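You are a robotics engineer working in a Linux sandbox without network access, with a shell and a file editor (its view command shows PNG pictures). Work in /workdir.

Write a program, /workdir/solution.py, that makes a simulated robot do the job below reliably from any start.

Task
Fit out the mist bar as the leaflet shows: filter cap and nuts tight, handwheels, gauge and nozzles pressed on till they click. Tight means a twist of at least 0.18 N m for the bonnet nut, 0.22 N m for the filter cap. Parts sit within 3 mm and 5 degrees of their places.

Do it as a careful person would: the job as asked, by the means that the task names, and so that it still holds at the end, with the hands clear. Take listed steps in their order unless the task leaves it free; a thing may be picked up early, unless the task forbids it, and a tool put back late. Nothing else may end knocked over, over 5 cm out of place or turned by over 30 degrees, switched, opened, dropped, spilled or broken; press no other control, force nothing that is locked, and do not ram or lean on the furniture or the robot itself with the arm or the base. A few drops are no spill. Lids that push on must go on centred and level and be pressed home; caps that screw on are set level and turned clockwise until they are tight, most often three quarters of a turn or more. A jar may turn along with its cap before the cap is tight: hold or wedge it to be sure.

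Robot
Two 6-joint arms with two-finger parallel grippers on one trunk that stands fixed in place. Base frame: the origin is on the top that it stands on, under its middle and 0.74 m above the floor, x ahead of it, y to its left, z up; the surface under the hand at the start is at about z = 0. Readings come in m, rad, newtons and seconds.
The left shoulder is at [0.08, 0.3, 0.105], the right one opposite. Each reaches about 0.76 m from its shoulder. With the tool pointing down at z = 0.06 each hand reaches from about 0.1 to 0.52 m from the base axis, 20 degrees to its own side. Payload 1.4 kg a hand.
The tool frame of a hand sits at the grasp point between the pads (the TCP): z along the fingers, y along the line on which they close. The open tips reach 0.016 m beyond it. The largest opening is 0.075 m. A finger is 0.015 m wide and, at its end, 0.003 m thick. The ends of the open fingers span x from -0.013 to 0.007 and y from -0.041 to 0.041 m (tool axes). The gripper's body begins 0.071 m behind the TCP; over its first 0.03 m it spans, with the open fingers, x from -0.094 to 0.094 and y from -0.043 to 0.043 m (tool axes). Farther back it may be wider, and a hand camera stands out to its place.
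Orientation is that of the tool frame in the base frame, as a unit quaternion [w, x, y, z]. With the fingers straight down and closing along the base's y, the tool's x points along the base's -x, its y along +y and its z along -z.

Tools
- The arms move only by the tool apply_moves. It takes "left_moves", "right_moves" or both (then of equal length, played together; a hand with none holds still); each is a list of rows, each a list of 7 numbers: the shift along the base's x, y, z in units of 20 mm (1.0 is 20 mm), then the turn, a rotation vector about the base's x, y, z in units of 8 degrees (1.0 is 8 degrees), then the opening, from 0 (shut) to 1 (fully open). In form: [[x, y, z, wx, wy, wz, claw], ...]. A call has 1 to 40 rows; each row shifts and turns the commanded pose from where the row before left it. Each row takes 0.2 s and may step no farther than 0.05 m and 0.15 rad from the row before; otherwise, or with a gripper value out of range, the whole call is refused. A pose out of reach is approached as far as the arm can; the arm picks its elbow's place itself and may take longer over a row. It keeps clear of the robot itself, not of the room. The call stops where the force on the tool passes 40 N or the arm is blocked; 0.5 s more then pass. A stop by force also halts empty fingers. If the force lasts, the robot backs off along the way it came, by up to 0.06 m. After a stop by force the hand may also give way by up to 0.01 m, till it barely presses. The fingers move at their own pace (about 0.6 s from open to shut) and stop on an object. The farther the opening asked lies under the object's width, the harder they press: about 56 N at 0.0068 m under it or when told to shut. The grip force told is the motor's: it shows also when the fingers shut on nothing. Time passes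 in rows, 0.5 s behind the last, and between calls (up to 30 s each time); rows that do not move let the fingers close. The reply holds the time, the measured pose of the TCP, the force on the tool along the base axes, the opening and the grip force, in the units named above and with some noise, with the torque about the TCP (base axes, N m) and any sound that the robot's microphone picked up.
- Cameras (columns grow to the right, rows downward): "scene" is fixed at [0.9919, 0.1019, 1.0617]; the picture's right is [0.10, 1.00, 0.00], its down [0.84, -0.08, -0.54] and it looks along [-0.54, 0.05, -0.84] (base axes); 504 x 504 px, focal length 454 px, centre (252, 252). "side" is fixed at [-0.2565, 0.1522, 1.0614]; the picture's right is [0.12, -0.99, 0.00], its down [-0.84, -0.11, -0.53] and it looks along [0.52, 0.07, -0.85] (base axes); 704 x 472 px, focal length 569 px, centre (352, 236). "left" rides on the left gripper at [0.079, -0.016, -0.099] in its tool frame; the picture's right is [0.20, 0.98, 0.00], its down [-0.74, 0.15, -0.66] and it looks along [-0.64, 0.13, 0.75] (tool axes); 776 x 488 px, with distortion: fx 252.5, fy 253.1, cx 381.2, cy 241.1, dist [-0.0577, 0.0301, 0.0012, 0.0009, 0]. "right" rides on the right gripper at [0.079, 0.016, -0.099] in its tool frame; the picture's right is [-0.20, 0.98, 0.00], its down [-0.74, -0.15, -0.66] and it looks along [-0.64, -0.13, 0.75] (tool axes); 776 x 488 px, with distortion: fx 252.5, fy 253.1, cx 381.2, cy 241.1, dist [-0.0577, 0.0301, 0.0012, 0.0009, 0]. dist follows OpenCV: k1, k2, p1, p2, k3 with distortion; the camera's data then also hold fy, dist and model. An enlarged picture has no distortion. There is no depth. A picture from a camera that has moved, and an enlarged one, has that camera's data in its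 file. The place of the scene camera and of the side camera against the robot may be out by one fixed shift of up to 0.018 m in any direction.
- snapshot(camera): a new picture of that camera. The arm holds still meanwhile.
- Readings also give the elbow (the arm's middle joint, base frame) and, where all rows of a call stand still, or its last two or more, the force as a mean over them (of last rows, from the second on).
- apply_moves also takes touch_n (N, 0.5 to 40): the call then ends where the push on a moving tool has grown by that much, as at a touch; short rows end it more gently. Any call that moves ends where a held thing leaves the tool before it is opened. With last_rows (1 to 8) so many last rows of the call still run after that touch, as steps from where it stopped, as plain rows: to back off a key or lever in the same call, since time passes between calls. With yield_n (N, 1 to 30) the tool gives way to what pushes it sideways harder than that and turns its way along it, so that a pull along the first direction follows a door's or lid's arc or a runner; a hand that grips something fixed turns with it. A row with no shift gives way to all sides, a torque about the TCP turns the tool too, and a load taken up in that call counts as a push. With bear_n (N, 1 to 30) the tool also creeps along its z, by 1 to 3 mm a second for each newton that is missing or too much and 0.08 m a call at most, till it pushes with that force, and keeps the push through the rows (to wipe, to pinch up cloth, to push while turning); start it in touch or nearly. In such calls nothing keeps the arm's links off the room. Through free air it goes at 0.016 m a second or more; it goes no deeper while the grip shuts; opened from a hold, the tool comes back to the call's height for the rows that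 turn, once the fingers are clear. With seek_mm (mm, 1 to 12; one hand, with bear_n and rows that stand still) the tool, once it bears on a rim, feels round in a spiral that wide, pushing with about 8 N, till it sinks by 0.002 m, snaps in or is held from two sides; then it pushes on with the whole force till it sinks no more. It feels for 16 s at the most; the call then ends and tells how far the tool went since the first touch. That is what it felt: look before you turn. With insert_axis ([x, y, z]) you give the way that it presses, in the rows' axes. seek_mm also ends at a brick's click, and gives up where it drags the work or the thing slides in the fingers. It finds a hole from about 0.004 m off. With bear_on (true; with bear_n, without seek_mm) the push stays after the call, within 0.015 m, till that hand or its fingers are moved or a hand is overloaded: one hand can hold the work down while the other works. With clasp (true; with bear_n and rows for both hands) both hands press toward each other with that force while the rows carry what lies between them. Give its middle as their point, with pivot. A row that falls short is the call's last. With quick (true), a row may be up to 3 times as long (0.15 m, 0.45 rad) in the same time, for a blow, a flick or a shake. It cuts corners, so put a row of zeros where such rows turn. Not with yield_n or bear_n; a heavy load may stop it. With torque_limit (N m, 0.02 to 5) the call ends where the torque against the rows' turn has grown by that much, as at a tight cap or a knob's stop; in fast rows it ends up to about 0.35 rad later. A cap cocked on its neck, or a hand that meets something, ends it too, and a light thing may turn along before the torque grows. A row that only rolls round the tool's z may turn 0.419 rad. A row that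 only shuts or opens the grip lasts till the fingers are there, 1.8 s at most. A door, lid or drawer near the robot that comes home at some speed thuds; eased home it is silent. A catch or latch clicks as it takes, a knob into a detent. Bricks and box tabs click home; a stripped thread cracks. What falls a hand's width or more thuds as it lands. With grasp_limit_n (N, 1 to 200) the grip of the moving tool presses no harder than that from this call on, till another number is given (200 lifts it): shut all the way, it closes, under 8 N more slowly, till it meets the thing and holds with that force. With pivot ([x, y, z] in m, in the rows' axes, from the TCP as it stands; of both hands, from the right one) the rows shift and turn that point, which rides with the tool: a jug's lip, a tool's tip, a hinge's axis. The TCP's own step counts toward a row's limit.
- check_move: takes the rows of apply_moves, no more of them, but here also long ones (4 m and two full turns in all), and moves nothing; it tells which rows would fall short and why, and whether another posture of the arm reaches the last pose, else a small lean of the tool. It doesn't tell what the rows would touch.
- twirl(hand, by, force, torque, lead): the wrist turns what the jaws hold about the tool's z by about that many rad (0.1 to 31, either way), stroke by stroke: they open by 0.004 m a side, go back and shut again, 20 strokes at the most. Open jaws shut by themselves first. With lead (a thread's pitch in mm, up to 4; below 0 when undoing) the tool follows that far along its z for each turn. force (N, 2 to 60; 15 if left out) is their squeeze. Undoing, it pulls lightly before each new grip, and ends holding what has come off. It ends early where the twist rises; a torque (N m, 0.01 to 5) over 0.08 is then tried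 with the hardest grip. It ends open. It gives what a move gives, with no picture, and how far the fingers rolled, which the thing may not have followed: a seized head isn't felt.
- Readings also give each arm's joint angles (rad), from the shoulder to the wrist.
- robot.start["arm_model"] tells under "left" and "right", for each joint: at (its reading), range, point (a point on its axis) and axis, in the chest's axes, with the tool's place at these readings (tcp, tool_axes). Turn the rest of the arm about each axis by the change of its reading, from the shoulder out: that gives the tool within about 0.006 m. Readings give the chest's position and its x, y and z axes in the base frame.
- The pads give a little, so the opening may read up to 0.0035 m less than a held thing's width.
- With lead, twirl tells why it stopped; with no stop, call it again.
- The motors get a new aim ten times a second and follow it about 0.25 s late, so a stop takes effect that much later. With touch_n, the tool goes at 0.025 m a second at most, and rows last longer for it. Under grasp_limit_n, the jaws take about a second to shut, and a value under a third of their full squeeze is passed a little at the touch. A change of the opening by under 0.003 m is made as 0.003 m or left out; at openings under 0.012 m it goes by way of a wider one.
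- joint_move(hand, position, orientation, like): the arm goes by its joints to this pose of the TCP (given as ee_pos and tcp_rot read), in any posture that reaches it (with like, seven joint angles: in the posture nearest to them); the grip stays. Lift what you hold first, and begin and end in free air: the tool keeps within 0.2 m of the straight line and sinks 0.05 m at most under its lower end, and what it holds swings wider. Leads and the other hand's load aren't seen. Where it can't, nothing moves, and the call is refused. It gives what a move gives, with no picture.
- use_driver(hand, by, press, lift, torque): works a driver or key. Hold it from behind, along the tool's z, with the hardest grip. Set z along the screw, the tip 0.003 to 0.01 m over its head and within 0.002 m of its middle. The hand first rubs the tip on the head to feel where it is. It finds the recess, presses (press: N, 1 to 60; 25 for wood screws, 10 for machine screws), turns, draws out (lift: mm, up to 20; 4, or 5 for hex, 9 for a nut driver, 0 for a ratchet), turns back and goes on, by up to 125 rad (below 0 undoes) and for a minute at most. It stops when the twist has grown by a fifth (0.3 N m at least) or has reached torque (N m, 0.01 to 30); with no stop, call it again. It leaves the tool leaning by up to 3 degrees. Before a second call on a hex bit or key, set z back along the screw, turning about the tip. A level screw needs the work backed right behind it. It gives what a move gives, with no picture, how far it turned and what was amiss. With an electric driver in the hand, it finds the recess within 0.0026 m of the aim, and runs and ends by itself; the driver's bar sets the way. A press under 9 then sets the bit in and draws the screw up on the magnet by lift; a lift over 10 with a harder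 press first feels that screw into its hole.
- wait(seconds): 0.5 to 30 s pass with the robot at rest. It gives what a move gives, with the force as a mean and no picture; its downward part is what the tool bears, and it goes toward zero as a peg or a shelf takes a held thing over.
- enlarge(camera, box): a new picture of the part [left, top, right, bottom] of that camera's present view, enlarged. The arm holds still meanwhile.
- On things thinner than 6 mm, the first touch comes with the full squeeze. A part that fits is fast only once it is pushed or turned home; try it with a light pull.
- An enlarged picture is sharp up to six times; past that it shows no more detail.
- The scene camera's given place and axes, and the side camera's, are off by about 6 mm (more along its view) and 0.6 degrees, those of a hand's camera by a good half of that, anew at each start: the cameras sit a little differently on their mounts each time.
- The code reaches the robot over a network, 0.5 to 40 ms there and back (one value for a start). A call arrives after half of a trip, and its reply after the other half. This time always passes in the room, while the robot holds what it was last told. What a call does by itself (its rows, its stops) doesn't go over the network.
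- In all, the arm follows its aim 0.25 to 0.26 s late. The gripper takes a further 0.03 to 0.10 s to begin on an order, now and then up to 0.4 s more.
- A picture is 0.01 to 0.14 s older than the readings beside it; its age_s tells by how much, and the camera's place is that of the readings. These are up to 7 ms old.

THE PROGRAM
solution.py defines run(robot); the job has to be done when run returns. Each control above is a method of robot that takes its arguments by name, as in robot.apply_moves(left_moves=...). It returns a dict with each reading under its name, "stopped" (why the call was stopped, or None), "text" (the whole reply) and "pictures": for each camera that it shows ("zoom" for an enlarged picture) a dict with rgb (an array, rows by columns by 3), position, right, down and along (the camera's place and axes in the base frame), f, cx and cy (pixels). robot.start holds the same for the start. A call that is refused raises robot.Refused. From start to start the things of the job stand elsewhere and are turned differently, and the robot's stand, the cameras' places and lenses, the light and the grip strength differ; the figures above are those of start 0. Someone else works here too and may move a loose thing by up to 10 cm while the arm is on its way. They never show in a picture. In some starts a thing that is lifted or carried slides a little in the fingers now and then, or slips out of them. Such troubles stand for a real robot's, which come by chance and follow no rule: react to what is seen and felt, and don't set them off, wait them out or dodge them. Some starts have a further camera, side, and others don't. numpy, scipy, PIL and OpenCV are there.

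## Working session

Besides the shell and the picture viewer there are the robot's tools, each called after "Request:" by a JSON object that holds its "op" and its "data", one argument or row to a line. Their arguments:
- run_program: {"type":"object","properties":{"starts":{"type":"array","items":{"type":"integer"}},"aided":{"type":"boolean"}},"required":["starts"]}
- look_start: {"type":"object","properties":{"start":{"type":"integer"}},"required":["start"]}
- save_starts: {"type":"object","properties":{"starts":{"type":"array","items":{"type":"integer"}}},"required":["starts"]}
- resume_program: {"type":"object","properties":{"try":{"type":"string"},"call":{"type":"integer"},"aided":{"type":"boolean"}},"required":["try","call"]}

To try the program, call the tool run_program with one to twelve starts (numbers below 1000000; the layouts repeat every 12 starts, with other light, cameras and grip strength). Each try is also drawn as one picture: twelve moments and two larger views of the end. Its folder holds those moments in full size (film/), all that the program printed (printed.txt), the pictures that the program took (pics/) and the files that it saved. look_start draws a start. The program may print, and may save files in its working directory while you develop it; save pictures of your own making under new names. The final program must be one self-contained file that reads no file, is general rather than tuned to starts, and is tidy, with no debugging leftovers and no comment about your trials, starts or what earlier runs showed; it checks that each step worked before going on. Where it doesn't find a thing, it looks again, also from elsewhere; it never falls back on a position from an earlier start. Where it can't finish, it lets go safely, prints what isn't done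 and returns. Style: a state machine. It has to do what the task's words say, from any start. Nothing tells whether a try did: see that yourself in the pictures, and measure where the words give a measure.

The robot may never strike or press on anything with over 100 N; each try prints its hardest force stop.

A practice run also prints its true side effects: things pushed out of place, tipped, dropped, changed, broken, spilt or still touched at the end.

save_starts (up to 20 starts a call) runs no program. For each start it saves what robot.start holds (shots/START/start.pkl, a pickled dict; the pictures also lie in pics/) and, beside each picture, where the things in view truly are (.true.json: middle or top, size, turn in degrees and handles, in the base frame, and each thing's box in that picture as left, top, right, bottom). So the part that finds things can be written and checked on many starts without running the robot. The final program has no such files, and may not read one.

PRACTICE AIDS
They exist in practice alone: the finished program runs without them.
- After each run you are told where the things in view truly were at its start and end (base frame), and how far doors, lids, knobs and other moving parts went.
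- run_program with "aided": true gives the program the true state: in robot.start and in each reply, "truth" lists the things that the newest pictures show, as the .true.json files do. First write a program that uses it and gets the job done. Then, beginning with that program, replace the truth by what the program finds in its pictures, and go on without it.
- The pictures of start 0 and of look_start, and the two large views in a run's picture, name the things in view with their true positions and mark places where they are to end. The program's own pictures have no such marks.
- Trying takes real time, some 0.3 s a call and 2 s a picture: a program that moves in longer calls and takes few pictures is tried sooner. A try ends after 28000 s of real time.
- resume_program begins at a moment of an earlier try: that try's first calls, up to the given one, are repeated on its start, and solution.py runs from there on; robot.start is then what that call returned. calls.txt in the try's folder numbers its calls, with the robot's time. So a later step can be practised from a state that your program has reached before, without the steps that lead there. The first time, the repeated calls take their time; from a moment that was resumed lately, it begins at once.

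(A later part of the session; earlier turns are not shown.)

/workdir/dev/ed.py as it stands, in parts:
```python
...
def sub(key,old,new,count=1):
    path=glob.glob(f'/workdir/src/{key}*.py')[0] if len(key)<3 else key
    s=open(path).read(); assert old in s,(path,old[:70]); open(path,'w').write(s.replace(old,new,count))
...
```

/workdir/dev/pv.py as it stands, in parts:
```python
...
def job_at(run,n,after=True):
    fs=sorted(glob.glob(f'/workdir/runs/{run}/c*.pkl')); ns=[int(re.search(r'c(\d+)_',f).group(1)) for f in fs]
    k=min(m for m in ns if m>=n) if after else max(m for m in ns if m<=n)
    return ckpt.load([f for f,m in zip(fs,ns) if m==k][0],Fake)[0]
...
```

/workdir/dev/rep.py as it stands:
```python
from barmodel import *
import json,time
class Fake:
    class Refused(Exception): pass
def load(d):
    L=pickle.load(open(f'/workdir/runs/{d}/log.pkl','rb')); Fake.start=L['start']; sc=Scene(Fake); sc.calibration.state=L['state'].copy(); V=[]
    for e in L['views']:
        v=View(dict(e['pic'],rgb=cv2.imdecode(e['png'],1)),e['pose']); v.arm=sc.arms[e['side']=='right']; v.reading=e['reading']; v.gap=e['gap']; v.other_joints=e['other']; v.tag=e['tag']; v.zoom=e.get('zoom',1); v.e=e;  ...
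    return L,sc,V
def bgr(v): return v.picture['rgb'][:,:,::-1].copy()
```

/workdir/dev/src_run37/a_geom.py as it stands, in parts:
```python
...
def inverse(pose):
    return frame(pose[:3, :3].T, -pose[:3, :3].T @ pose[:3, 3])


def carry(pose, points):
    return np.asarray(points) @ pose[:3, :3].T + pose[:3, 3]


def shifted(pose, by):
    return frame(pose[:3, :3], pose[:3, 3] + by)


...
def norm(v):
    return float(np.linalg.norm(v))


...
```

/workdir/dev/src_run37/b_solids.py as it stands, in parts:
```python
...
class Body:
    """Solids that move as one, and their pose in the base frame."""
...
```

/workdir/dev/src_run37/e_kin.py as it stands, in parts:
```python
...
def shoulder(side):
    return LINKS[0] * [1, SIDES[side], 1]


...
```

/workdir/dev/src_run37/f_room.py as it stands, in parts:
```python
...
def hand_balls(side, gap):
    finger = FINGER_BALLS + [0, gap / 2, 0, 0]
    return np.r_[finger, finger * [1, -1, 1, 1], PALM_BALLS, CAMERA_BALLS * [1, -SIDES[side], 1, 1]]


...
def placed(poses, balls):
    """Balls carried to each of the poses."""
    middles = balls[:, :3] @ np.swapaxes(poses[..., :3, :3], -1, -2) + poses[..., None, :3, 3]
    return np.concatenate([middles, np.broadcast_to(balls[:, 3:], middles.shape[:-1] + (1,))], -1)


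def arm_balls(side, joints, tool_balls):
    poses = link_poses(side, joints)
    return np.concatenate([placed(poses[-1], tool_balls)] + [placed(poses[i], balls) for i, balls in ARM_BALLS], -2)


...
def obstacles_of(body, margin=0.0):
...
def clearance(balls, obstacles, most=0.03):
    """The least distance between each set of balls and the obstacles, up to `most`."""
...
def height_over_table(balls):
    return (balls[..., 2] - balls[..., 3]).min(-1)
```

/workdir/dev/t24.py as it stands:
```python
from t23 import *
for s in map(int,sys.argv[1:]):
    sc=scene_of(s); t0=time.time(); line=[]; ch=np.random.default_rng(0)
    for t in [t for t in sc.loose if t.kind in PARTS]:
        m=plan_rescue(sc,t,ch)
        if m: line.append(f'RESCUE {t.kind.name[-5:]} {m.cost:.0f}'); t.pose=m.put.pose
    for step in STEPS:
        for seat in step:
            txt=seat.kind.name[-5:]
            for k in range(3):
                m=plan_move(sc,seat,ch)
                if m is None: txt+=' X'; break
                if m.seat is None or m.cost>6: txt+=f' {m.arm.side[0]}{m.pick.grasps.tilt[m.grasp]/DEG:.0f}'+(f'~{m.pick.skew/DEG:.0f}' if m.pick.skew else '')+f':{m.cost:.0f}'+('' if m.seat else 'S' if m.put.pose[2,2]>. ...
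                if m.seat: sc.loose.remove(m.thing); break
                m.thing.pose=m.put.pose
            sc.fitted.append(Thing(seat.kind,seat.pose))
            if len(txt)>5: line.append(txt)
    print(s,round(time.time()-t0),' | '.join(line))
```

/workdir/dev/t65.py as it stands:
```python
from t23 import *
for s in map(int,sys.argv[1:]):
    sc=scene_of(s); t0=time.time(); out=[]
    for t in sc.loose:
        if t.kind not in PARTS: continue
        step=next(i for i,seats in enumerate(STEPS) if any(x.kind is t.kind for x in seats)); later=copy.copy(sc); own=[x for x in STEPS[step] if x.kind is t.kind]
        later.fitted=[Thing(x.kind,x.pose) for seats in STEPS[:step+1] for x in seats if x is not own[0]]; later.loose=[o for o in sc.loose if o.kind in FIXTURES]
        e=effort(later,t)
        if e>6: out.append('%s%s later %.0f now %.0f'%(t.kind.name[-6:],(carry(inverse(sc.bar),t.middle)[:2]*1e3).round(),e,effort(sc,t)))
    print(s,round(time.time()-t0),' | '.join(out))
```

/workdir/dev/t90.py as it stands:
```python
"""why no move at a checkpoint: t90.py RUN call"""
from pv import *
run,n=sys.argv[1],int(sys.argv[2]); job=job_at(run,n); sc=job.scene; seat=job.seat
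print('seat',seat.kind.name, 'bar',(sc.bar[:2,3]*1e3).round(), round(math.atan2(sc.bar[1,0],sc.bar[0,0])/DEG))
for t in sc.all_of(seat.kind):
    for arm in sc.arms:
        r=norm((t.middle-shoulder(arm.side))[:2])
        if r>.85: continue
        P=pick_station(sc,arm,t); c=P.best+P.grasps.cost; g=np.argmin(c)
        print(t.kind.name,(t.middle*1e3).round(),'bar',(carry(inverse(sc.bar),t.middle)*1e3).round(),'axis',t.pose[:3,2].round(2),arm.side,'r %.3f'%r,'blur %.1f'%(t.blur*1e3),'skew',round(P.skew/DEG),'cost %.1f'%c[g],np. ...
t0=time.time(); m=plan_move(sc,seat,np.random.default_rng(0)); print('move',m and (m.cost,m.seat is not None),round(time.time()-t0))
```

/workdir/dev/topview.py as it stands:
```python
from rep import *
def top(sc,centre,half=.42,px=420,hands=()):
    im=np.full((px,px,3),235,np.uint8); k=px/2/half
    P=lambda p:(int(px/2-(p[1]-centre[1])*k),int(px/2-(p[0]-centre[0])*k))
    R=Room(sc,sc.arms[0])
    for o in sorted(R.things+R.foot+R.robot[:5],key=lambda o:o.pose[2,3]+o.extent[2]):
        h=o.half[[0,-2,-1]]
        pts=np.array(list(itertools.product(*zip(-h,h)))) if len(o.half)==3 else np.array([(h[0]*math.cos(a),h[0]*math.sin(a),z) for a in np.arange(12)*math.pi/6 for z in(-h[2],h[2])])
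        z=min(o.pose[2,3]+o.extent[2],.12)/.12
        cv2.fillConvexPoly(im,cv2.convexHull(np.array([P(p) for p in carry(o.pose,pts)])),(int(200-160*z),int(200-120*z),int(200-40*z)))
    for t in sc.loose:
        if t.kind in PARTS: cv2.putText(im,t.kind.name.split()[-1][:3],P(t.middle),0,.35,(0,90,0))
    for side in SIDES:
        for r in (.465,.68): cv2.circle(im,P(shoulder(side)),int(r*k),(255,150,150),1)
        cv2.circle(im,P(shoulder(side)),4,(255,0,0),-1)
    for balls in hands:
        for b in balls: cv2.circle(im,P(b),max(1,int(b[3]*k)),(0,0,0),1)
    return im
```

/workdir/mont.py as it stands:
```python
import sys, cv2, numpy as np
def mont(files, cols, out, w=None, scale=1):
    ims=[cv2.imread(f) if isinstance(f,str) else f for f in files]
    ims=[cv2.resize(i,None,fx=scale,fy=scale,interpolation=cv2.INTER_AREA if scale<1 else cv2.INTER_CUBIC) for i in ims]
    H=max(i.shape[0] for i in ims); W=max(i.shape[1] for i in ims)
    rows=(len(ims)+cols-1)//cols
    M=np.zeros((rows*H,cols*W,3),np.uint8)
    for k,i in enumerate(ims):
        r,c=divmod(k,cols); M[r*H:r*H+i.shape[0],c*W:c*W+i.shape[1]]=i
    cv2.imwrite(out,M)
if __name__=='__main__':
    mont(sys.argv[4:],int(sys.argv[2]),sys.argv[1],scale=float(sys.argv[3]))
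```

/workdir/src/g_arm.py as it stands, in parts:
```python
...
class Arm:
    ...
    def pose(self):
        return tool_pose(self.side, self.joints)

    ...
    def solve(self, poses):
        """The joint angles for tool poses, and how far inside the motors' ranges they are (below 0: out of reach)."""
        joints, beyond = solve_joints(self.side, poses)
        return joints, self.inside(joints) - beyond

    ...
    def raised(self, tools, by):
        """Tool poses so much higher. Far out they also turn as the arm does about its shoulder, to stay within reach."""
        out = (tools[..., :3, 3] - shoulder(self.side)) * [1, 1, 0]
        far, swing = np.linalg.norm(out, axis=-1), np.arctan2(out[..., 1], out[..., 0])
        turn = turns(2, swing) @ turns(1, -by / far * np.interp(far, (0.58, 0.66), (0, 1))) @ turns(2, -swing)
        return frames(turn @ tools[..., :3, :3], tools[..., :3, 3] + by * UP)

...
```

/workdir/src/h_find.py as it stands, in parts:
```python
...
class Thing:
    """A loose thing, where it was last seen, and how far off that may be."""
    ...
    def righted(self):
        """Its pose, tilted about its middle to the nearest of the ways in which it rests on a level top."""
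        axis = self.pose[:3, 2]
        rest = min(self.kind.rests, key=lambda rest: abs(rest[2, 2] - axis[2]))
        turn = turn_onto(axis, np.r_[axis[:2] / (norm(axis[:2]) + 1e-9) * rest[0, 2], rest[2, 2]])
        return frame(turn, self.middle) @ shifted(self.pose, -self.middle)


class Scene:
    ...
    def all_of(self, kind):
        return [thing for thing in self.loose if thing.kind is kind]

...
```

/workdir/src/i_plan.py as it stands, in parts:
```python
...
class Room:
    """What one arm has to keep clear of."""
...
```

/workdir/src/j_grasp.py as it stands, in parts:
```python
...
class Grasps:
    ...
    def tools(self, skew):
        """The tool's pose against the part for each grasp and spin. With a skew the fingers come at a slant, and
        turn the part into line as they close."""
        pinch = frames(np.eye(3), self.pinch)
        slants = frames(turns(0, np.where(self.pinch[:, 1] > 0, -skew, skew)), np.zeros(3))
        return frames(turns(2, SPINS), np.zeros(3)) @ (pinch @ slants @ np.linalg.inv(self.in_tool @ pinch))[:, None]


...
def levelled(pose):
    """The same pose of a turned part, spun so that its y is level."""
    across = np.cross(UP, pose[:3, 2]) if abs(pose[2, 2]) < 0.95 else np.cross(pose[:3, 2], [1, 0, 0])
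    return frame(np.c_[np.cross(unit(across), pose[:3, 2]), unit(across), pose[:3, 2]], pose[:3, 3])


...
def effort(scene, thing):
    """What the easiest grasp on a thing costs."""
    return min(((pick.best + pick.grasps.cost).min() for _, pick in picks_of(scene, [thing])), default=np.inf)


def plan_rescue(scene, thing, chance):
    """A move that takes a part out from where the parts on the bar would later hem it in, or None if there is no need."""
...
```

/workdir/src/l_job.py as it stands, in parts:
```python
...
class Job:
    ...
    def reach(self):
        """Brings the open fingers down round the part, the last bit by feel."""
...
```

```bash
cd /workdir/dev; cat > t93.py <<'E'
"""what blocks: t93.py RUN call index skews..."""
from pv import *
from topview import top
run,n=sys.argv[1],int(sys.argv[2]); job=job_at(run,n); sc=job.scene; t=sc.all_of(job.seat.kind)[int(sys.argv[3])]
arm=min(sc.arms,key=lambda a:norm(t.middle-shoulder(a.side))); G=grasps_of(t.kind); room=Room(sc,arm,[t]); hands=[]
L=sc.all_of(LEAFLET)[0]; print('leaflet',(carry(inverse(sc.bar),L.pose[:3,3])*1e3).round(),'blur',L.blur)
def who(b):
    best=(1,'')
    for name,obs in [('bar',obstacles_of(Body(BAR,sc.bar))),('hose',obstacles_of(Body(HOSE+WALL,sc.bar),3*MM))]+[('fit '+o.kind.name,obstacles_of(Body(o.solids,sc.bar@o.pose))) for o in sc.fitted]+[(o.kind.name,obstacles_of(o,.6*o.blur+2*MM*(o.kind is LEAFLET))) for o in sc.loose if o is not t]:
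        best=min(best,(float(clearance(b,obs,.05)),name))
    return best[1]
for skew in map(float,sys.argv[4:]):
    op=min(2*t.kind.radius+(.01+abs(skew)*.7*MM if skew else .006),OPEN)
    T=levelled(t.pose)@G.tools(skew*DEG); q,ins=arm.solve(T); q2,ins2=arm.solve(arm.raised(T,RISE)); idx=np.nonzero((ins>0.0)&(T[...,2,2]<-.1))
    if not len(idx[0]): print(skew,'unreachable',ins.max()); continue
    hand=hand_balls(arm.side,op); tips=hand[:,2]>-.008; T=T[idx]; q=q[idx]
    b=arm_balls(arm.side,q,hand[~tips]); cl=clearance(b,room.things,.05); h=height_over_table(b[:,:(~tips).sum()]); ht=height_over_table(placed(T,hand[tips]))
    own=clearance(placed(T,hand),obstacles_of(t)) if skew else np.full(len(T),.01); ct=clearance(placed(T,hand[tips]),room.things,.05)
    sco=np.min([cl,h,ins[idx]*.1,own+.002,ht+.004,ct+.002],0)
    for k in np.argsort(-sco)[:1]:
        print(skew,len(T),'clear %.0f (%s) tips %.0f table %.0f tip %.0f own %.0f inside %.2f/%.2f tilt %.0f h %.0f e %.0f'%(cl[k]*1e3,who(b[k]),ct[k]*1e3,h[k]*1e3,ht[k]*1e3,own[k]*1e3,ins[idx][k],ins2[idx][k],G.tilt[idx[0][k]]/DEG,G.pinch[idx[0][k],2]*1e3,-math.asin(T[k,2,2])/DEG),'q',q[k].round(2)); hands.append(b[k])
cv2.imwrite('/workdir/v/m.png',top(sc,t.middle,.25,500,hands[:1]))
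E
python t93.py 037_start17 282 0 36 -36 48 -48 60 -60; python t93.py 037_start17 905 0 0 12 -12 24 -24 36 -36 48 -48 60 -60;  python t93.py 037_start17 1039 0 0 12 -12 24 -24 36 -36 48 -48 60 -60
```

```text
leaflet [ 46. 192.   0.] blur 0.004373640568501807
36.0 38 clear -11 (leaflet) tips 15 table -6 tip 18 own 9 inside 0.19/0.23 tilt 75 h 44 e 12 q [ 0.07  1.34  0.6  -0.16  0.25  0.7 ]
-36.0 39 clear -19 (big rack) tips 43 table -19 tip 24 own 8 inside 0.20/0.23 tilt 75 h 50 e 12 q [ 0.05  1.33  0.61 -0.15 -0.14 -0.68]
48.0 30 clear -7 (leaflet) tips 16 table 1 tip 11 own 9 inside 0.00/0.08 tilt 75 h 44 e 10 q [-0.05  1.47  0.41 -0.13 -0.25  0.81]
-48.0 37 clear -14 (big rack) tips 43 table -14 tip 17 own 7 inside 0.14/0.18 tilt 75 h 50 e 10 q [ 0.12  1.39  0.55 -0.19  0.14 -0.83]
60.0 150 clear -8 (orange nozzle) tips 15 table -1 tip 10 own 4 inside 0.04/0.09 tilt 68 h 50 e 11 q [-0.06  1.45  0.44 -0.12 -0.22  1.03]
-60.0 105 clear -4 (orange nozzle) tips 13 table 1 tip 11 own 5 inside 0.01/0.01 tilt -30 h 50 e 26 q [ 0.05  1.38  0.45  0.2  -0.21 -1.96]
leaflet [ 46. 194.  -0.] blur 0.0033019074521793814
0.0 912 clear -8 (big rack) tips 39 table 5 tip -7 own 10 inside 0.04/0.15 tilt -38 h 31 e 34 q [-0.09  1.32  0.45  0.44 -0.32  0.43]
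12.0 1104 clear -7 (bar) tips 13 table 9 tip -5 own 7 inside 0.06/0.14 tilt -45 h 65 e 40 q [-0.09  1.26  0.47  0.62 -0.4   0.11]
-12.0 1076 clear 2 (bar) tips 18 table 2 tip -2 own 6 inside 0.23/0.30 tilt -38 h 62 e 40 q [0.07 1.18 0.64 0.49 0.29 0.24]
24.0 1156 clear 2 (bar) tips 15 table 13 tip -2 own 9 inside 0.25/0.30 tilt -38 h 65 e 44 q [-0.    1.15  0.65  0.54 -0.16 -0.34]
-24.0 1090 clear -0 (big rack) tips 11 table 14 tip -2 own 9 inside 0.07/0.15 tilt -38 h 65 e 44 q [0.07 1.23 0.47 0.68 0.32 0.52]
36.0 1139 clear -2 (big rack) tips 15 table 2 tip -2 own 11 inside 0.14/0.19 tilt -38 h 73 e 40 q [-0.08  1.22  0.54  0.61 -0.48 -0.41]
-36.0 1021 clear -2 (big rack) tips 7 table 1 tip -3 own 13 inside 0.10/0.17 tilt -30 h 69 e 38 q [0.13 1.24 0.51 0.65 0.58 0.68]
48.0 865 clear -7 (big rack) tips 4 table 1 tip -11 own 12 inside 0.04/0.12 tilt 30 h 65 e 57 q [ 0.12  1.26  0.44  0.88  0.14 -1.84]
-48.0 745 clear -6 (big rack) tips -4 table 3 tip -11 own 12 inside 0.00/0.10 tilt -15 h 69 e 44 q [0.09 1.27 0.41 0.8  0.51 1.14]
60.0 152 clear -18 (big rack) tips 10 table -22 tip -12 own 8 inside 0.04/0.14 tilt 15 h 69 e 30 q [-0.15  1.3   0.45  0.7  -0.87 -1.15]
-60.0 unreachable -0.01632876992049742
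leaflet [ 46. 193.   0.] blur 0.0024583908087745126
0.0 1914 clear 6 (fit orange nozzle) tips 7 table 19 tip -1 own 10 inside 0.11/-0.22 tilt -68 h 45 e 67 q [0.29 1.13 0.52 1.3  0.35 0.59]
12.0 2362 clear 1 (fit orange nozzle) tips 5 table 18 tip -2 own 10 inside 0.13/-0.21 tilt -68 h 38 e 70 q [0.27 1.12 0.53 1.25 0.27 0.36]
-12.0 1924 clear 8 (fit orange nozzle) tips 4 table 15 tip -3 own 9 inside 0.32/0.07 tilt -60 h 38 e 58 q [0.32 1.03 0.73 1.16 0.51 0.79]
24.0 2997 clear 5 (fit orange nozzle) tips 4 table 19 tip -2 own 8 inside 0.20/-0.19 tilt -68 h 38 e 72 q [0.26 1.08 0.61 1.2  0.19 0.16]
-24.0 1884 clear 8 (fit orange nozzle) tips 1 table 12 tip -5 own 7 inside 0.32/0.13 tilt -52 h 38 e 49 q [0.37 1.04 0.75 1.18 0.69 1.03]
36.0 3215 clear 1 (fit handwheel) tips 6 table 19 tip -2 own 7 inside 0.22/-0.19 tilt -68 h 38 e 74 q [ 0.25  1.07  0.62  1.18  0.11 -0.05]
-36.0 1726 clear -1 (fit orange nozzle) tips -0 table -0 tip -2 own 2 inside 0.43/0.30 tilt -38 h 31 e 39 q [0.41 0.99 0.91 1.06 0.87 1.31]
48.0 3130 clear -2 (fit handwheel) tips 0 table 18 tip -3 own 9 inside 0.06/-0.23 tilt -68 h 65 e 77 q [ 0.32  1.15  0.47  1.38  0.18 -0.21]
-48.0 1507 clear -4 (bar) tips -7 table 12 tip -4 own 8 inside 0.03/-0.19 tilt -45 h 69 e 46 q [0.42 1.1  0.65 1.47 0.76 1.65]
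60.0 3125 clear -0 (fit handwheel) tips 17 table 18 tip -3 own -1 inside 0.20/-0.19 tilt -60 h 38 e 76 q [ 0.25  1.08  0.61  1.21  0.04 -0.47]
-60.0 1513 clear -2 (fit orange nozzle) tips -7 table 19 tip -1 own 6 inside 0.01/-0.27 tilt -52 h 65 e 62 q [0.32 1.07 0.62 1.49 0.49 1.78]
```

View /workdir/shots/5/pics/000_scene.png

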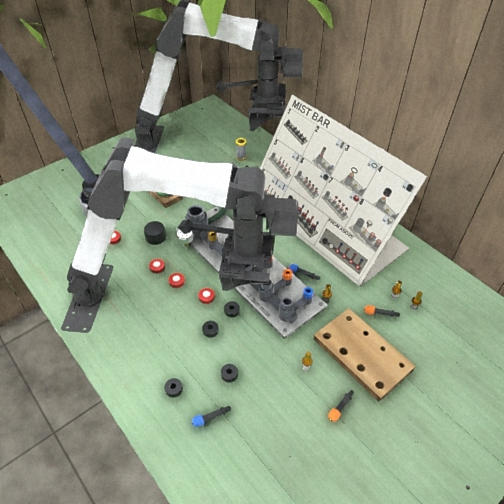

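```bash
cd /workdir/dev; ls ../shots/5/pics; python t93.py 037_start17 282 0 48 >/dev/null; cp ../v/m.png ../v/m1.png; time python t24.py 5
```

```text
000_left.json
000_left.png
000_left.true.json
000_right.json
000_right.png
000_right.true.json
000_scene.json
000_scene.png
000_scene.true.json
000_side.json
000_side.png
000_side.true.json
5 41 RESCUE ozzle 18 | ridge r60~24:11S | ridge r75~48:22L | ozzle r-38~-12:14S | ozzle r-82:18L r52:8 | ozzle r52:8
real	0m41.895s
user	0m39.521s
sys	0m2.160s
```

View /workdir/v/m1.png

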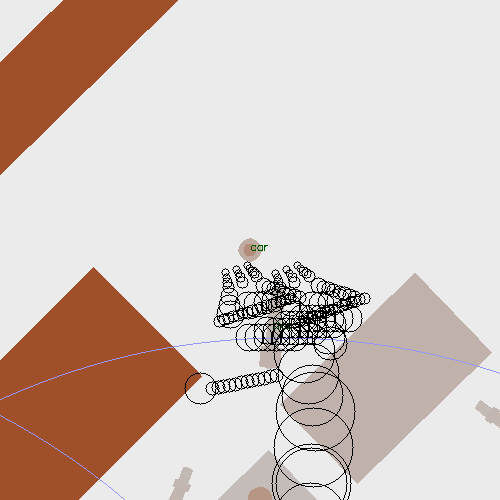

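```bash
cd /workdir; cat src/h_find.py
```

```text
# ---------------------------------------------------------------- what is where

CELLS = np.array(list(itertools.product(np.arange(-0.6, 0.72, 0.025), np.arange(-0.37, 0.31, 0.025), [0.01])))


class Thing:
    """A loose thing, where it was last seen, and how far off that may be."""

    def __init__(self, kind, pose, sightings=0):
        self.kind, self.solids, self.pose = kind, kind.solids, pose
        self.blur, self.sightings, self.absences = 0.01, sightings, 0
        self.level = self.middle[2]

    @property
    def middle(self):
        return carry(self.pose, self.kind.middle)

    @property
    def lying(self):
        return abs(self.pose[2, 2]) < 0.7

    @property
    def askew(self):
        return angle_between(self.righted()[:3, 2], self.pose[:3, 2]) > 2.5 * DEG

    def righted(self):
        """Its pose, tilted about its middle to the nearest of the ways in which it rests on a level top."""
        axis = self.pose[:3, 2]
        rest = min(self.kind.rests, key=lambda rest: abs(rest[2, 2] - axis[2]))
        turn = turn_onto(axis, np.r_[axis[:2] / (norm(axis[:2]) + 1e-9) * rest[0, 2], rest[2, 2]])
        return frame(turn, self.middle) @ shifted(self.pose, -self.middle)


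class Scene:
    """The arms, the bar with what has been fitted to it, and the loose things."""

    def __init__(self, robot):
        self.calibration = Calibration()
        self.arms = [Arm(robot, side, self.calibration) for side in SIDES]
        self.loose, self.fitted, self.astray = [], [], set()
        self.unseen = np.ones(len(CELLS))
        self.floor = 0.1

    @property
    def bar(self):
        return self.calibration.bar()

    def all_of(self, kind):
        return [thing for thing in self.loose if thing.kind is kind]

    def other(self, arm):
        return self.arms[arm is self.arms[0]]

    def look(self, arm, points=None, margin=0.01, closest=6, slip=None):
        """A picture from a hand. `slip` is how far the arm's readings are known to be off in this posture."""
        view = arm.look(points, margin, closest)
        view.other_joints = self.other(arm).joints
        if slip is not None:
            view.pose, view.slip = inverse(slip) @ view.pose, slip
        return view

    def robot_in(self, view):
        """The robot's own bodies as they stood when a picture was taken."""
        arm, other = view.arm, self.other(view.arm)
        tool = view.pose @ inverse(arm.camera_in_tool())
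        bodies = [Body(fingers(view.gap) + PALM, tool), Body(STAND, np.eye(4))]
        for side, joints in ((arm.side, arm.true(view.reading)), (other.side, view.other_joints)):
            links = link_poses(side, joints)
            bodies += [Body(ARM_FOOT, frame(None, shoulder(side) * [1, 1, 0]))] + [Body(solids, links[i]) for i, solids in LIMBS]
        bodies.append(Body(fingers(OPEN) + PALM + WRIST, links[-1]))
        return bodies + ([Body(arm.held.solids, tool @ arm.held.in_tool)] if arm.held else [])

    def fixed(self, bar):
        return [Body(BAR + HOSE + WALL, bar)] + [Body(thing.solids, bar @ thing.pose) for thing in self.fitted]

    def see_fingers(self, view):
        """Learns the camera's mount from the fingers in a picture."""
        def seen(state):
            return view.pose @ inverse(view.arm.camera_in_tool(state))

        def guess(pose, reach):
            line, doubt = unit(pose[:3, 3] - view.pose[:3, 3]), doubt_about(view.pose, pose, 4 * MM, 6 * MM)
            fits = [Fit(view, Body(solids, shifted(pose, line * by * reach)), palm, doubt, reach) for by in (0, -0.35, 0.35, -0.7, 0.7)]
            return max(fits, key=lambda fit: fit.match).pose

        solids, palm = fingers(view.gap), [Body(PALM, seen(None))]
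        return self.calibration.learn(view, solids, seen, palm, doubt_of(0.3 * MM, 0.25 * DEG), guess, 0.56)

    def spot_bar(self, views):
        """Finds the bar by its row of coloured sockets."""
        best, found = 0.0, None
        for view in views:
            backdrop = Backdrop(view, self.robot_in(view))
            blue, orange = ([view.on_level(pixel, 0.045)[0] for pixel, _, _ in backdrop.spots(HUES.index(hue), 2.5 * MM)]
                            for hue in ("blue", "orange"))
            for a, b, end in itertools.product(blue, orange, (0, 3)):
                if abs(norm(a - b) - 0.07) < 0.018:
                    along = (b - a) * (1 if end == 0 else -1)
                    pose = frame(rot_z(math.atan2(along[1], along[0])), a * [1, 1, 0]) @ inverse(at_mm(*NOZZLES_AT[end][0]))
                    pose = backdrop.slide(BAR_SKIN, pose, 0.015, 5 * DEG, (0.07, 0.03, 0))
                    (gain,), (agree,), (seen,) = backdrop.rate(BAR_SKIN, pose[None])
                    if agree > 0.3 and seen > 0.5 and gain * agree > best:
                        best, found = gain * agree, pose
        if found is not None:
            self.calibration.state[:3] = *found[:2, 3], math.atan2(found[1, 0], found[0, 0])
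        return found is not None

    def see_bar(self, view):
        """Learns from the bar in a picture, and shifts the view so that it agrees with the bar's pose."""
        def seen(state):
            return view.pose @ inverse(view.arm.camera(view.reading, state)) @ self.calibration.bar(state)

        def guess(pose, reach):
            return pose if reach < 6 * MM else Backdrop(view, others).slide(BAR_SKIN, pose, 3 * reach, 4 * DEG, (0.05, 0.03, 0))

        view.pose = view.arm.camera(view.reading)
        others = self.robot_in(view) + self.fixed(self.bar)[1:] + [Body(HOSE, self.bar)] + self.loose
        noise = doubt_about(view.pose, self.bar, 0.5 * MM, 0.17 * DEG) + doubt_of(0.3 * MM, 0.08 * DEG)
        fit = self.calibration.learn(view, BAR, seen, others, noise, guess)
        view.pose = view.arm.camera(view.reading) if fit is None else self.bar @ inverse(fit.pose) @ view.pose
        view.slip = view.arm.camera(view.reading) @ inverse(view.pose)
        slopes = self.calibration.slopes(seen)[3:]
        view.waver = 0.002 + (fit is None) * 0.002 + math.sqrt(np.trace(slopes @ self.calibration.doubt @ slopes.T))
        return fit

    def gap_to_props(self, kind, pose):
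        """How far a part is from the bar and the other things on which it may lean."""
        props = [Body(BAR + HOSE, self.bar)] + [thing for thing in self.loose if thing.kind in FIXTURES]
        return clearance(placed(pose, part_balls(kind)), [obstacle for prop in props for obstacle in obstacles_of(prop)])

    def measure(self, view, thing, others, sag=0.0):
        """Fits a resting thing to a view: as lying level or, where it may lean on something and that fits better, as tilted.
        Unless the camera's height is in doubt by some sag, it is slid along the line of sight to what it rests on."""
        kind, sight = thing.kind, thing.middle - view.pose[:3, 3]
        down, reach = (not sag) * sight / max(-sight[2], 0.5 * norm(sight)), 2 * MM + 3 * norm(sight) / view.f
        if kind in FIXTURES:
            doubt = doubt_of([0.01, 0.01, MM], np.array([0.3, 0.3, 6]) * DEG)
        else:
            doubt = doubt_of([5 * MM, 5 * MM, sag or MM], np.array([0.4, 0.4, 10 if thing.lying else 0.4]) * DEG)
        level = shifted(thing.righted(), (-UP if sag else down) * (thing.middle[2] - thing.level))
        fit = Fit(view, Body(thing.solids, level), others, doubt, reach, thing.righted())
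        if kind in PARTS and (thing.askew or thing.lying and self.gap_to_props(kind, thing.pose) < 3 * MM + sag):
            leaning = Fit(view, thing, others, doubt_of(np.array([5, 5, 4]) * MM, np.array([8, 8, 10]) * DEG), reach)
            if leaning.match > fit.match + 0.07:
                fit, lowest = leaning, carry(leaning.pose, kind.skin.points)[:, 2].min()
                fit.pose = shifted(fit.pose, down * lowest * (lowest < 9 * MM))
        sound = fit.match > 0.4 and fit.points > 6
        if sound:
            thing.pose, thing.blur = fit.pose, blur_at(view, thing)
        return fit.match * sound

    def find_again(self, view, thing):
        """Measures a thing from near, about where it is expected, level or else propped up, and tells whether it is there.
        What it seems to lie too high or too low is put down to the arm, and the view is shifted by that."""
        kind, before = thing.kind, thing.pose
        others = self.robot_in(view) + self.fixed(self.bar) + self.beside(thing)
        backdrop, best, middle = Backdrop(view, others), (0.8, before, thing.blur), frame(None, thing.middle)
        turn = 6 * DEG * thing.lying

        def guesses():
            yield before, 1.45
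            yield backdrop.slide(kind.skin, before, 0.012, turn, kind.middle), 1.35
            for tilt in (0.3 * DEG, 12 * DEG):
                for pose in backdrop.likely(kind.skin, before, doubt_about(middle, before, [0.01, 0.01, 0.005], [tilt, tilt, turn + tilt])):
                    yield pose, 1.25
            yield backdrop.slide(kind.skin, before, 0.035, 2 * turn, kind.middle), 0

        for thing.pose, enough in guesses():
            match = self.measure(view, thing, others, 4 * MM) and self.measure(view, thing, others, 4 * MM)
            _, (agree,), (seen,) = backdrop.rate(kind.skin, thing.pose[None])
            note('again', kind.name, enough, match, agree, (thing.pose - before)[:3, 3] * 1e3)  #D
            credible = seen > 0.3 and (match or abs(thing.middle[2] - middle[2, 3]) < MM)
            score = (max(match, 0.15) + agree - 0.2 * thing.askew * (not thing.lying)) * bool(credible)
            best = max(best, (score, thing.pose, thing.blur), key=lambda found: found[0])
            if best[0] > enough:
                break
        found, thing.pose, thing.blur = best[0] > 0.8, *best[1:]
        lowest = carry(thing.pose, kind.skin.points)[:, 2].min()
        rise = np.clip(-lowest * (lowest < 9 * MM) if thing.askew else thing.level - thing.middle[2], -0.012, 0.012) * UP
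        thing.pose, view.pose, view.slip = shifted(thing.pose, rise), shifted(view.pose, rise), view.slip @ frame(None, -rise)
        thing.sightings += found
        return found

    def miss(self, place, reach=0.13):
        """Notes that something may lie unseen near a place."""
        self.unseen[np.linalg.norm(carry(self.bar, CELLS)[:, :2] - place[:2], axis=1) < reach] = 4

    def see_seat(self, view, seat):
        """Shifts a view so that it agrees with the post of a seat and with what stands on it. Tells whether that worked."""
        def here(pose):
            return norm(pose[:2, 3] - seat.pose[:2, 3]) < 5 * MM and pose[2, 2] > 0.9

        solids = [solid for solid in BAR if isinstance(solid, Lathe) and here(solid.pose)]
        others = [Body([solid for solid in BAR + HOSE + WALL if solid not in solids], self.bar)] + self.robot_in(view) + self.loose
        others += [Body(thing.solids, self.bar @ thing.pose) for thing in self.fitted if not here(thing.pose)]
        solids += [thing.solids[0].moved(thing.pose) for thing in self.fitted if here(thing.pose)]
        mouth = self.bar @ shifted(seat.pose, (seat.entry - seat.home) * UP)
        fit = Fit(view, Body(solids, self.bar), others, doubt_about(mouth, self.bar, 1.2 * MM, 0.3 * DEG), 4 * MM)
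        note('seat', round(fit.match, 2), round(fit.points), (carry(inverse(mouth) @ fit.pose @ inverse(self.bar), mouth[:3, 3])) * 1e3)  #D
        shot(view, 'seat', [Body(solids, fit.pose)], others)  #D
        if fit.match > 0.35 and fit.points > 15:
            view.pose = self.bar @ inverse(fit.pose) @ view.pose
            view.slip = view.arm.camera(view.reading) @ inverse(view.pose)
        return fit.match > 0.35 and fit.points > 15

    def see_held(self, view, slant):
        """Fits the held part, which may be out of line with the pads by about a slant, to a view. Tells whether that worked."""
        arm, held = view.arm, view.arm.held
        tool = view.pose @ inverse(arm.camera_in_tool())
        others = self.robot_in(view)[:-1] + self.fixed(self.bar) + self.loose
        pose, pinch = tool @ held.in_tool, tool @ frame(None, (0, 0, 0.009))
        fits = [Fit(view, Body(held.solids, pose), others, doubt_about(pinch, pose, np.array([1.5, 0.5, 1.5]) * MM, np.array([1, 4, 1]) * DEG), 3 * MM)]
        if fits[0].match < 0.6:
            doubt = doubt_about(pinch, pose, np.array([6, 0.7, 6]) * MM, [slant, 14 * DEG, slant])
            fits += [Fit(view, Body(held.solids, pose), others, doubt, 4 * MM, guess) for guess in Backdrop(view, others).likely(held.kind.skin, pose, doubt)]
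        fit = max(fits, key=lambda fit: (fit.match + 0.06 * (fit is fits[0])) * fit.points ** 0.3)
        note('held', fits.index(fit) + 1, round(fit.match, 2), round(fit.points), step_between(held.in_tool, inverse(tool) @ fit.pose) * 1e3)  #D
        shot(view, 'held', [Body(held.solids, fit.pose)], others)  #D
        if fit.match > 0.45 and fit.points > 15:
            held.in_tool = inverse(tool) @ fit.pose
        return fit.match > 0.45 and fit.points > 15

    def see_fitted(self, view, thing):
        """Measures a part that has been let go on its seat. Tells whether it is there."""
        others = self.robot_in(view) + self.fixed(self.bar)
        fits, guesses = [], [(shifted(thing.pose, higher * MM * UP), 1 + higher / 2) for higher in (0, 6, 14)]
        if thing.kind is RING:
            guesses[1:] = [(thing.pose @ frame(rot_z(spin)) @ frame(rot_x(18 * DEG), (0, -1.3 * MM, 0.011)), 6) for spin in SPINS[::3]]
        for pose, tilt in guesses:
            fits.append(Fit(view, Body(thing.solids, pose), others, doubt_of(np.array([0.8, 0.8, 4]) * MM, tilt * DEG), 4 * MM))
            note('fitted', tilt, fits[-1].match, fits[-1].points, step_between(thing.pose, fits[-1].pose) * 1e3)  #D
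            if fits[-1].match > 0.7:
                break
        fit = max(fits, key=lambda fit: fit.match * fit.points ** 0.3)
        shot(view, 'fitted', [Body(thing.solids, fit.pose)], others)  #D
        if fit.match > 0.45 and fit.points > 12:
            thing.pose = fit.pose
        return thing.pose is fit.pose

    def notice(self, view, groups=(FIXTURES, PARTS), sure=None):
        """Follows up the known loose things in a picture, but for one that is sure, and looks for new ones."""
        fixed = self.robot_in(view) + self.fixed(self.bar)
        backdrop = Backdrop(view, fixed)
        for kinds in groups:
            known = [thing for thing in self.loose if thing.kind in kinds]
            for thing in sorted(known, key=lambda thing: norm(thing.middle - view.pose[:3, 3])):
                if thing is sure or self.follow_up(backdrop, thing, fixed):
                    backdrop.add(thing, thing.kind)
                else:
                    self.loose.remove(thing)
                    self.miss(thing.middle, 0.13 * (thing.sightings > 1))
            for hue in dict.fromkeys(kind.hue for kind in kinds):
                self.discover(backdrop, [kind for kind in kinds if kind.hue == hue], fixed)
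        for twins in itertools.combinations(list(self.loose), 2):
            if twins[0].kind is twins[1].kind and norm(twins[0].middle - twins[1].middle) < 8 * MM and set(twins) <= set(self.loose):
                self.loose.remove(twins[twins[1] is not sure])
        for rack, ring in itertools.product(self.all_of(SMALL_RACK), self.all_of(RING)):
            if carry(inverse(rack.pose), ring.middle)[0] < 0 and ring.pose[2, 3] > 0.9 * PEG_STEP:
                rack.pose = rack.pose @ frame(rot_z(math.pi))
        if PARTS in groups:
            self.cover(backdrop)

    def cover(self, backdrop):
        """Notes which places of the table a picture has shown."""
        view, cells = backdrop.view, carry(self.bar, CELLS)
        sight = sight_of(view, cells, view.zoom)
        pixels = np.where(sight[:, None] > 0, view.project(cells)[0], 0).astype(int) // backdrop.GRAIN
        bare = backdrop.paint[pixels[:, 1], pixels[:, 0]] == PAINT["table"]
        near = np.linalg.norm(cells - view.pose[:3, 3], axis=1) < backdrop.far[pixels[:, 1], pixels[:, 0]] + 0.03
        self.unseen *= 1 - sight * np.where(bare, 0.9, np.where(near, 0.7, 0.15))
        view.open_cells = (sight > 0) & bare

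    def beside(self, thing):
        return [other for other in self.loose if other is not thing and norm(other.middle - thing.middle) < other.kind.reach + thing.kind.reach + 0.08]

    def follow_up(self, backdrop, thing, fixed):
        """Tells whether a thing may still be where it was, and takes its pose from this picture if that is the better one."""
        view, kind = backdrop.view, thing.kind
        blur = blur_at(view, thing)
        _, (agree,), (seen,) = backdrop.rate(kind.skin, thing.pose[None])
        if seen < 0.45 or blur > 0.008:
            return True
        pose = thing.pose
        if agree < 0.8:
            pose = backdrop.slide(kind.skin, pose, 1.5 * (thing.blur + blur), 5 * DEG * (thing.lying or kind in FIXTURES), kind.middle)
            agree = backdrop.rate(kind.skin, pose[None])[1][0]
        if agree < (0.6 if kind in FIXTURES else 0.25):
            proven = thing.sightings > 1
            return seen < 0.7 or blur > max((2.5 - proven) * thing.blur, 0.004) or proven and agree > (0.2 if kind in FIXTURES else -0.1)
        thing.sightings += 1
        if blur < 1.1 * thing.blur and seen > 0.6:
            before, thing.pose = thing.pose, pose
            if not self.measure(view, thing, fixed + self.beside(thing)):
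                thing.pose = before
        return True

    def discover(self, backdrop, kinds, fixed):
        """Tries the kinds of one hue on each spot of that hue that nothing known explains."""
        view, tried = backdrop.view, []
        for _ in range(12):
            spots = [spot for spot in backdrop.spots(kinds[0].hue, 0.3 * min(kind.spot for kind in kinds))
                     if all(norm(spot[0] - pixel) > 4 for pixel in tried) and on_top(self.bar, spot[2])]
            if not spots:
                return
            pixel, size, place = max(spots, key=lambda spot: spot[1])
            tried.append(pixel)
            guesses = [self.guess(backdrop, kind, rest, level, pixel) for kind in kinds if 0.3 < size / kind.spot < 7
                       for rest, level in self.ways_to_rest(kind, place)]
            for _, thing in sorted(filter(None, guesses), key=lambda guess: -guess[0])[:2]:
                if self.measure(view, thing, fixed + self.beside(thing)) and self.admit(thing):
                    backdrop.add(thing, thing.kind)
                    break

    def level_at(self, place):
        """The height of the table, the plate or the rack under a place."""
        tops = obstacles_of(Body(BAR[:1], self.bar)) + [obstacles_of(rack)[0] for rack in self.loose if rack.kind in RACKS]
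        return max([2 * top.half[2] for top in tops if top.distance(np.array([[*place[:2], top.pose[2, 3]]]))[0] < 0], default=0.0)

    def ways_to_rest(self, kind, place):
        """The rests and levels in which a kind is looked for near a place: the unusual ones only if one has gone astray."""
        ways = [(kind.rests[0], PEG_STEP * (kind is RING))]
        if kind in self.astray or kind in (BLUE, ORANGE):
            ways += [(rest, level) for rest in kind.rests for level in {0.0, self.level_at(place)}][kind is not RING:]
        return ways

    def admit(self, thing):
        """Takes in a new thing unless it would be inside another; of two that clash, the one seen better stays."""
        def depth_in(body):
            points = carry(thing.pose, thing.kind.skin.points[::3])
            return -min(obstacle.distance(points).min() for obstacle in obstacles_of(body))

        if max(map(depth_in, self.fixed(self.bar))) > 4 * MM + thing.blur:
            return False
        leaflets = [Body(EASEL, leaflet.pose) for leaflet in self.all_of(LEAFLET)]
        if thing.kind in PARTS and any(under(easel, thing.middle) for easel in leaflets):
            return False
        clashes = [other for other in self.beside(thing) if (other.kind in PARTS) == (thing.kind in PARTS) and (
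            depth_in(other) > 3 * MM or norm(other.middle - thing.middle) < 0.7 * min(other.kind.reach, thing.kind.reach))]
        if any(other.blur * (1.2 if other.kind is thing.kind else 0.6) < thing.blur for other in clashes):
            return any(other.kind is thing.kind for other in clashes)
        self.loose = [other for other in self.loose if other not in clashes] + [thing]
        if thing.kind is LEAFLET:
            self.loose = [other for other in self.loose if other is thing or not under(Body(EASEL, thing.pose), other.middle)]
        return True

    def guess(self, backdrop, kind, rest, level, pixel):
        """The pose in which a kind, resting in one way, best explains a spot, if that is a likely one."""
        view, skin = backdrop.view, kind.skin
        round_ = isinstance(kind, PartKind) and abs(rest[2, 2]) > 0.7
        poses = frames(turns(2, np.arange(0, 360, 360 if round_ else 15) * DEG), [0, 0, level]) @ rest
        keys = np.flatnonzero(LIKENESS[skin.paint, kind.hue] > 0)
        keys = keys[np.linspace(0, len(keys) - 1, 60 if round_ else 16).astype(int)]
        points = skin.points[keys] @ np.swapaxes(poses[:, :3, :3], 1, 2) + poses[:, None, :3, 3]
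        shifts = view.on_level(np.tile(pixel, (points[..., 0].size, 1)), points[..., 2].ravel()) - points.reshape(-1, 3)
        poses = frames(np.eye(3), shifts) @ poses.repeat(len(keys), 0)
        pose = poses[np.argmax(backdrop.rate(skin, poses)[0])]
        pose = backdrop.slide(skin, pose, 0.3 * kind.reach, 0 if round_ else 8 * DEG, kind.middle)
        (gain,), (agree,), (seen,) = backdrop.rate(skin, pose[None])
        thing = Thing(kind, pose)
        if agree < 0.5 or seen < 0.55 or gain < 0.25 * backdrop.area(skin, pose) or blur_at(view, thing) > 0.008:
            return None
        if level not in (0, PEG_STEP) and abs(level - self.level_at(thing.middle)) > 2 * MM:
            return None
        return gain * agree * (1 if rest is kind.rests[0] else 0.85), thing


def on_top(bar, place):
    x, y, _ = carry(inverse(bar), place)
    return -0.7 < x < 0.8 and -0.42 < y < 0.33 and place[2] < 0.03


def under(body, place):
    return obstacles_of(body)[0].distance(place[None])[0] < 0


def blur_at(view, thing):
    """How far off a thing's place may be when it is taken from this view."""
    toward = view.pose[:3, 3] - thing.middle
    return 0.4 * MM + norm(toward) * (0.5 * view.waver + 0.001 + 0.7 / view.f) / max(unit(toward)[2], 0.2) ** 0.7


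def sight_of(view, cells, zoom=1.0):
    """How well (0 to 1) a view shows each of some places on the table."""
    pixels, depth = view.project(cells)
    toward = view.pose[:3, 3] - cells
    return (view.shows(pixels, 20) & (depth > 0.03)) * np.clip(toward[:, 2] / (toward ** 2).sum(1) * zoom ** 0.7 / 2.2, 0, 1) ** 2


def past_fingers(view, points):
    """Which points a whole picture from the hand shows above or beside the fingers."""
    pixels, depth = view.project(points)
    across, down = np.abs(pixels[:, 0] / view.width - 0.5), pixels[:, 1] / view.height
    return view.shows(pixels, 20) & (depth > 0.03) & ((down < 0.4) | (across > 0.3))
```

```bash
cd /workdir/dev; cat ed.py | head -20; sed -n 60,85p ../src/e_kin.py; cat > e10.py <<'E'
from ed import *
sub('g','''        """Tool poses so much higher. Far out they also turn as the arm does about its shoulder, to stay within reach."""''',
'''        """Tool poses so much higher. With the arm nearly stretched they also turn as it does about its shoulder, to stay within reach."""''')
sub('g','''np.interp(far, (0.58, 0.66), (0, 1)))''','''np.interp(self.solve(tools)[0][..., 2], (0.9, 1.3), (1, 0)))''')
sub('h','''        fit = Fit(view, Body(thing.solids, level), others, doubt, reach, thing.righted())
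''','''        fit = Fit(view, Body(thing.solids, level), others, doubt, reach, thing.righted())
        fit.pose = shifted(fit.pose, down * (carry(fit.pose, kind.middle)[2] - thing.level))
''')
E
python e10.py; python t65.py 0 5 9 3 4 8 10
```

```text
import glob
def sub(key,old,new,count=1):
    path=glob.glob(f'/workdir/src/{key}*.py')[0] if len(key)<3 else key
    s=open(path).read(); assert old in s,(path,old[:70]); open(path,'w').write(s.replace(old,new,count))
def redo(key,start,end,new):
    """replaces from the text start up to (not including) the text end"""
    path=glob.glob(f'/workdir/src/{key}*.py')[0]; s=open(path).read(); i=s.index(start); j=s.index(end,i+len(start)) if end else len(s); open(path,'w').write(s[:i]+new+s[j:])
def gravity(side, joints):
    """The torque that the arm's own weight puts on each joint."""
    poses, torques, weight, moment = link_poses(side, joints), np.zeros(6), 0.0, np.zeros(3)
    for i in range(5, 0, -1):
        weight, moment = weight + 9.81 * MASSES[i][0], moment + 9.81 * MASSES[i][0] * carry(poses[i], MASSES[i][1])
        torques[i] = np.cross(UP, moment - weight * poses[i][:3, 3]) @ poses[i][:3, AXES[i]]
    return torques


def solve_joints(side, poses):
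    """The joint angles for tool poses, and how far beyond the stretched arm those lie."""
    rot = poses[..., :3, :3]
    wrist = poses[..., :3, 3] - rot @ TCP - shoulder(side)
    swing = np.arctan2(wrist[..., 1], wrist[..., 0])
    rest = turns(2, -swing) @ rot
    pitch = np.arctan2(rest[..., 0, 2], rest[..., 2, 2]) % (2 * math.pi)
    out = np.hypot(wrist[..., 0], wrist[..., 1]) - LINKS[1, 0] - LINKS[4, 2] * np.sin(pitch)
    up = wrist[..., 2] - LINKS[4, 2] * np.cos(pitch)
    upper, fore = LINKS[2, 2], norm(LINKS[3])
    cosine = (out * out + up * up - upper ** 2 - fore ** 2) / (2 * upper * fore)
    bend = np.arccos(np.clip(cosine, -1, 1))
    lift = np.arctan2(out, up) - np.arctan2(fore * np.sin(bend), upper + fore * np.cos(bend))
    elbow = bend + math.atan2(-LINKS[3, 0], LINKS[3, 2])
    joints = np.stack([swing, lift, elbow, pitch - lift - elbow, np.arcsin(np.clip(-rest[..., 1, 2], -1, 1)),
                       np.arctan2(rest[..., 1, 0], rest[..., 1, 1])], -1)
    return joints, np.maximum(np.abs(cosine) - 1, 0)
0 8 
5 7 nozzle[436. -61.] later 6 now 6 | tridge[376. 245.] later 15 now 13 | tridge[324. 238.] later 7 now 7 | nozzle[147. 116.] later inf now 7 | nozzle[333. 179.] later 7 now 12
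9 5 g ring[-268.  211.] later 10 now 10
3 4 nozzle[481. 229.] later 8 now 8
4 4 
8 4 nozzle[427. 231.] later 10 now 10
10 7 
```

```bash
cd /workdir/dev; cat > t94.py <<'E'
"""rescue decisions at the first checkpoints"""
from pv import *
for s in map(int,sys.argv[2:]):
    job=job_at(f'{sys.argv[1]}_start{s}',0); sc=job.scene; out=[]
    for t in sc.loose:
        if t.kind not in PARTS: continue
        step=next(i for i,seats in enumerate(STEPS) if any(x.kind is t.kind for x in seats)); later=copy.copy(sc); own=[x for x in STEPS[step] if x.kind is t.kind]
        later.fitted=[Thing(x.kind,x.pose) for seats in STEPS[:step+1] for x in seats if x is not own[0]]; later.loose=[o for o in sc.loose if o.kind in FIXTURES]
        e=effort(later,t)
        if e>5:
            m=plan_rescue(sc,t,np.random.default_rng(0))
            out.append('%s%s b%.0f later %.0f now %.0f%s'%(t.kind.name[-6:],(carry(inverse(sc.bar),t.middle)*1e3).round(),t.blur*1e3,e,effort(sc,t),' R%.0f'%m.cost if m else ''))
    print(s,' | '.join(out))
E
python t94.py 037 12 13 14 15 16 17 18 19 20 21 22 23; for a in "17 282" "17 905" "17 1039" "20 1036" "22 308"; do set -- $a; echo "== $a"; python t90.py 037_start$1 $2 | tail -n +2 | cut -c1-150; done
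```

```text
12 
13 
14 
15 
16 
17 
18 
19 
20 
21 
22 
23 
== 17 282
cartridge [ 827. -267.   27.] bar [377. 251.  27.] axis [0. 0. 1.] right r 0.768 blur 2.5 skew 0 cost inf 0 failures 0
move None 0
== 17 905
orange nozzle [ 750. -291.    8.] bar [340. 178.   8.] axis [-1.    0.09  0.05] right r 0.690 blur 2.5 skew 0 cost inf 0 failures 4
move None 0
== 17 1039
blue nozzle [ 573. -192.    7.] bar [146. 121.   7.] axis [-0.93  0.36  0.04] left r 0.711 blur 1.1 skew 0 cost inf 0 failures 0
blue nozzle [ 573. -192.    7.] bar [146. 121.   7.] axis [-0.93  0.36  0.04] right r 0.524 blur 1.1 skew 0 cost 20.4 1 failures 13
move (np.float64(32.55647454846897), False) 2
== 20 1036
orange nozzle [ 484. -741.    9.] bar [446. 140.   9.] axis [0.4  0.91 0.04] right r 0.611 blur 6.2 skew 60 cost 16.6 2 failures 1
orange nozzle [ 576. -726.    8.] bar [431. 232.   8.] axis [ 0.99 -0.13  0.05] right r 0.669 blur 1.6 skew 0 cost inf 0 failures 1
move (np.float64(20.127481383068197), False) 4
== 22 308
cartridge [ 790. -176.   10.] bar [343. 236.  10.] axis [0.96 0.23 0.13] right r 0.741 blur 2.3 skew 0 cost inf 0 failures 9
cartridge [ 715. -185.   10.] bar [296. 177.  10.] axis [0.98 0.12 0.14] left r 0.815 blur 1.3 skew 0 cost inf 0 failures 0
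cartridge [ 715. -185.   10.] bar [296. 177.  10.] axis [0.98 0.12 0.14] right r 0.665 blur 1.3 skew 0 cost inf 0 failures 9
move None 1
```

```bash
cd /workdir/dev; ls ../runs/037_start17/c0* | head -4; sed -i "s|job=job_at(f'{sys.argv\[1\]}_start{s}',0)|job=ckpt.load(sorted(glob.glob(f'/workdir/runs/{sys.argv[1]}_start{s}/c*_choose.pkl'))[0],Fake)[0]|" t94.py;  python t94.py 037 12 13 14 15 16 17 18 19 20 21 22 23
```

```text
../runs/037_start17/c0000_look_round.pkl
../runs/037_start17/c0068_approach.pkl
../runs/037_start17/c0068_choose.pkl
../runs/037_start17/c0068_rescue.pkl
12 nozzle[180. 106.   9.] b2 later 8 now 8
13 
14 g ring[-281.  186.   31.] b6 later 11 now 11
15 nozzle[484. 232.   9.] b3 later 9 now 9
16 nozzle[100. -52.   9.] b2 later 6 now 6
17 nozzle[143. 121.   9.] b3 later 9 now 5 | nozzle[438. -57.   9.] b3 later 7 now 7 | nozzle[339. 178.   9.] b4 later 10 now 10 | tridge[327. 239.  29.] b4 later 7 now 9 | tridge[375. 249.  29.] b4 later inf now inf
18 screen[-43. 162.  31.] b3 later inf now inf | et nut[198. 125.   8.] b3 later inf now inf | et nut[220. 285.   8.] b4 later inf now inf | et nut[ 89. 276.   9.] b6 later inf now inf | nozzle[173. 111.   9.] b4 later inf now inf | et nut[ -1. 264.   8.] b4 later inf now inf | gauge[-56. 197.  23.] b6 later inf now inf | et nut[ 51. 269.   8.] b5 later inf now inf | et nut[ -4. 299.   8.] b7 later inf now inf | et nut[-43. 293.   8.] b5 later inf now inf
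19 g ring[-279.  135.   31.] b4 later 10 now 10 | er cap[-369.    7.   19.] b4 later 11 now 12
20 nozzle[444. 131.   9.] b6 later 16 now 16 | nozzle[427. 233.   9.] b3 later 11 now 11
21 g ring[-268.  199.   31.] b4 later 10 now 10 | nozzle[191. 108.   9.] b2 later 8 now 8
22 
23 tridge[538. 156.  29.] b4 later 7 now 8
```

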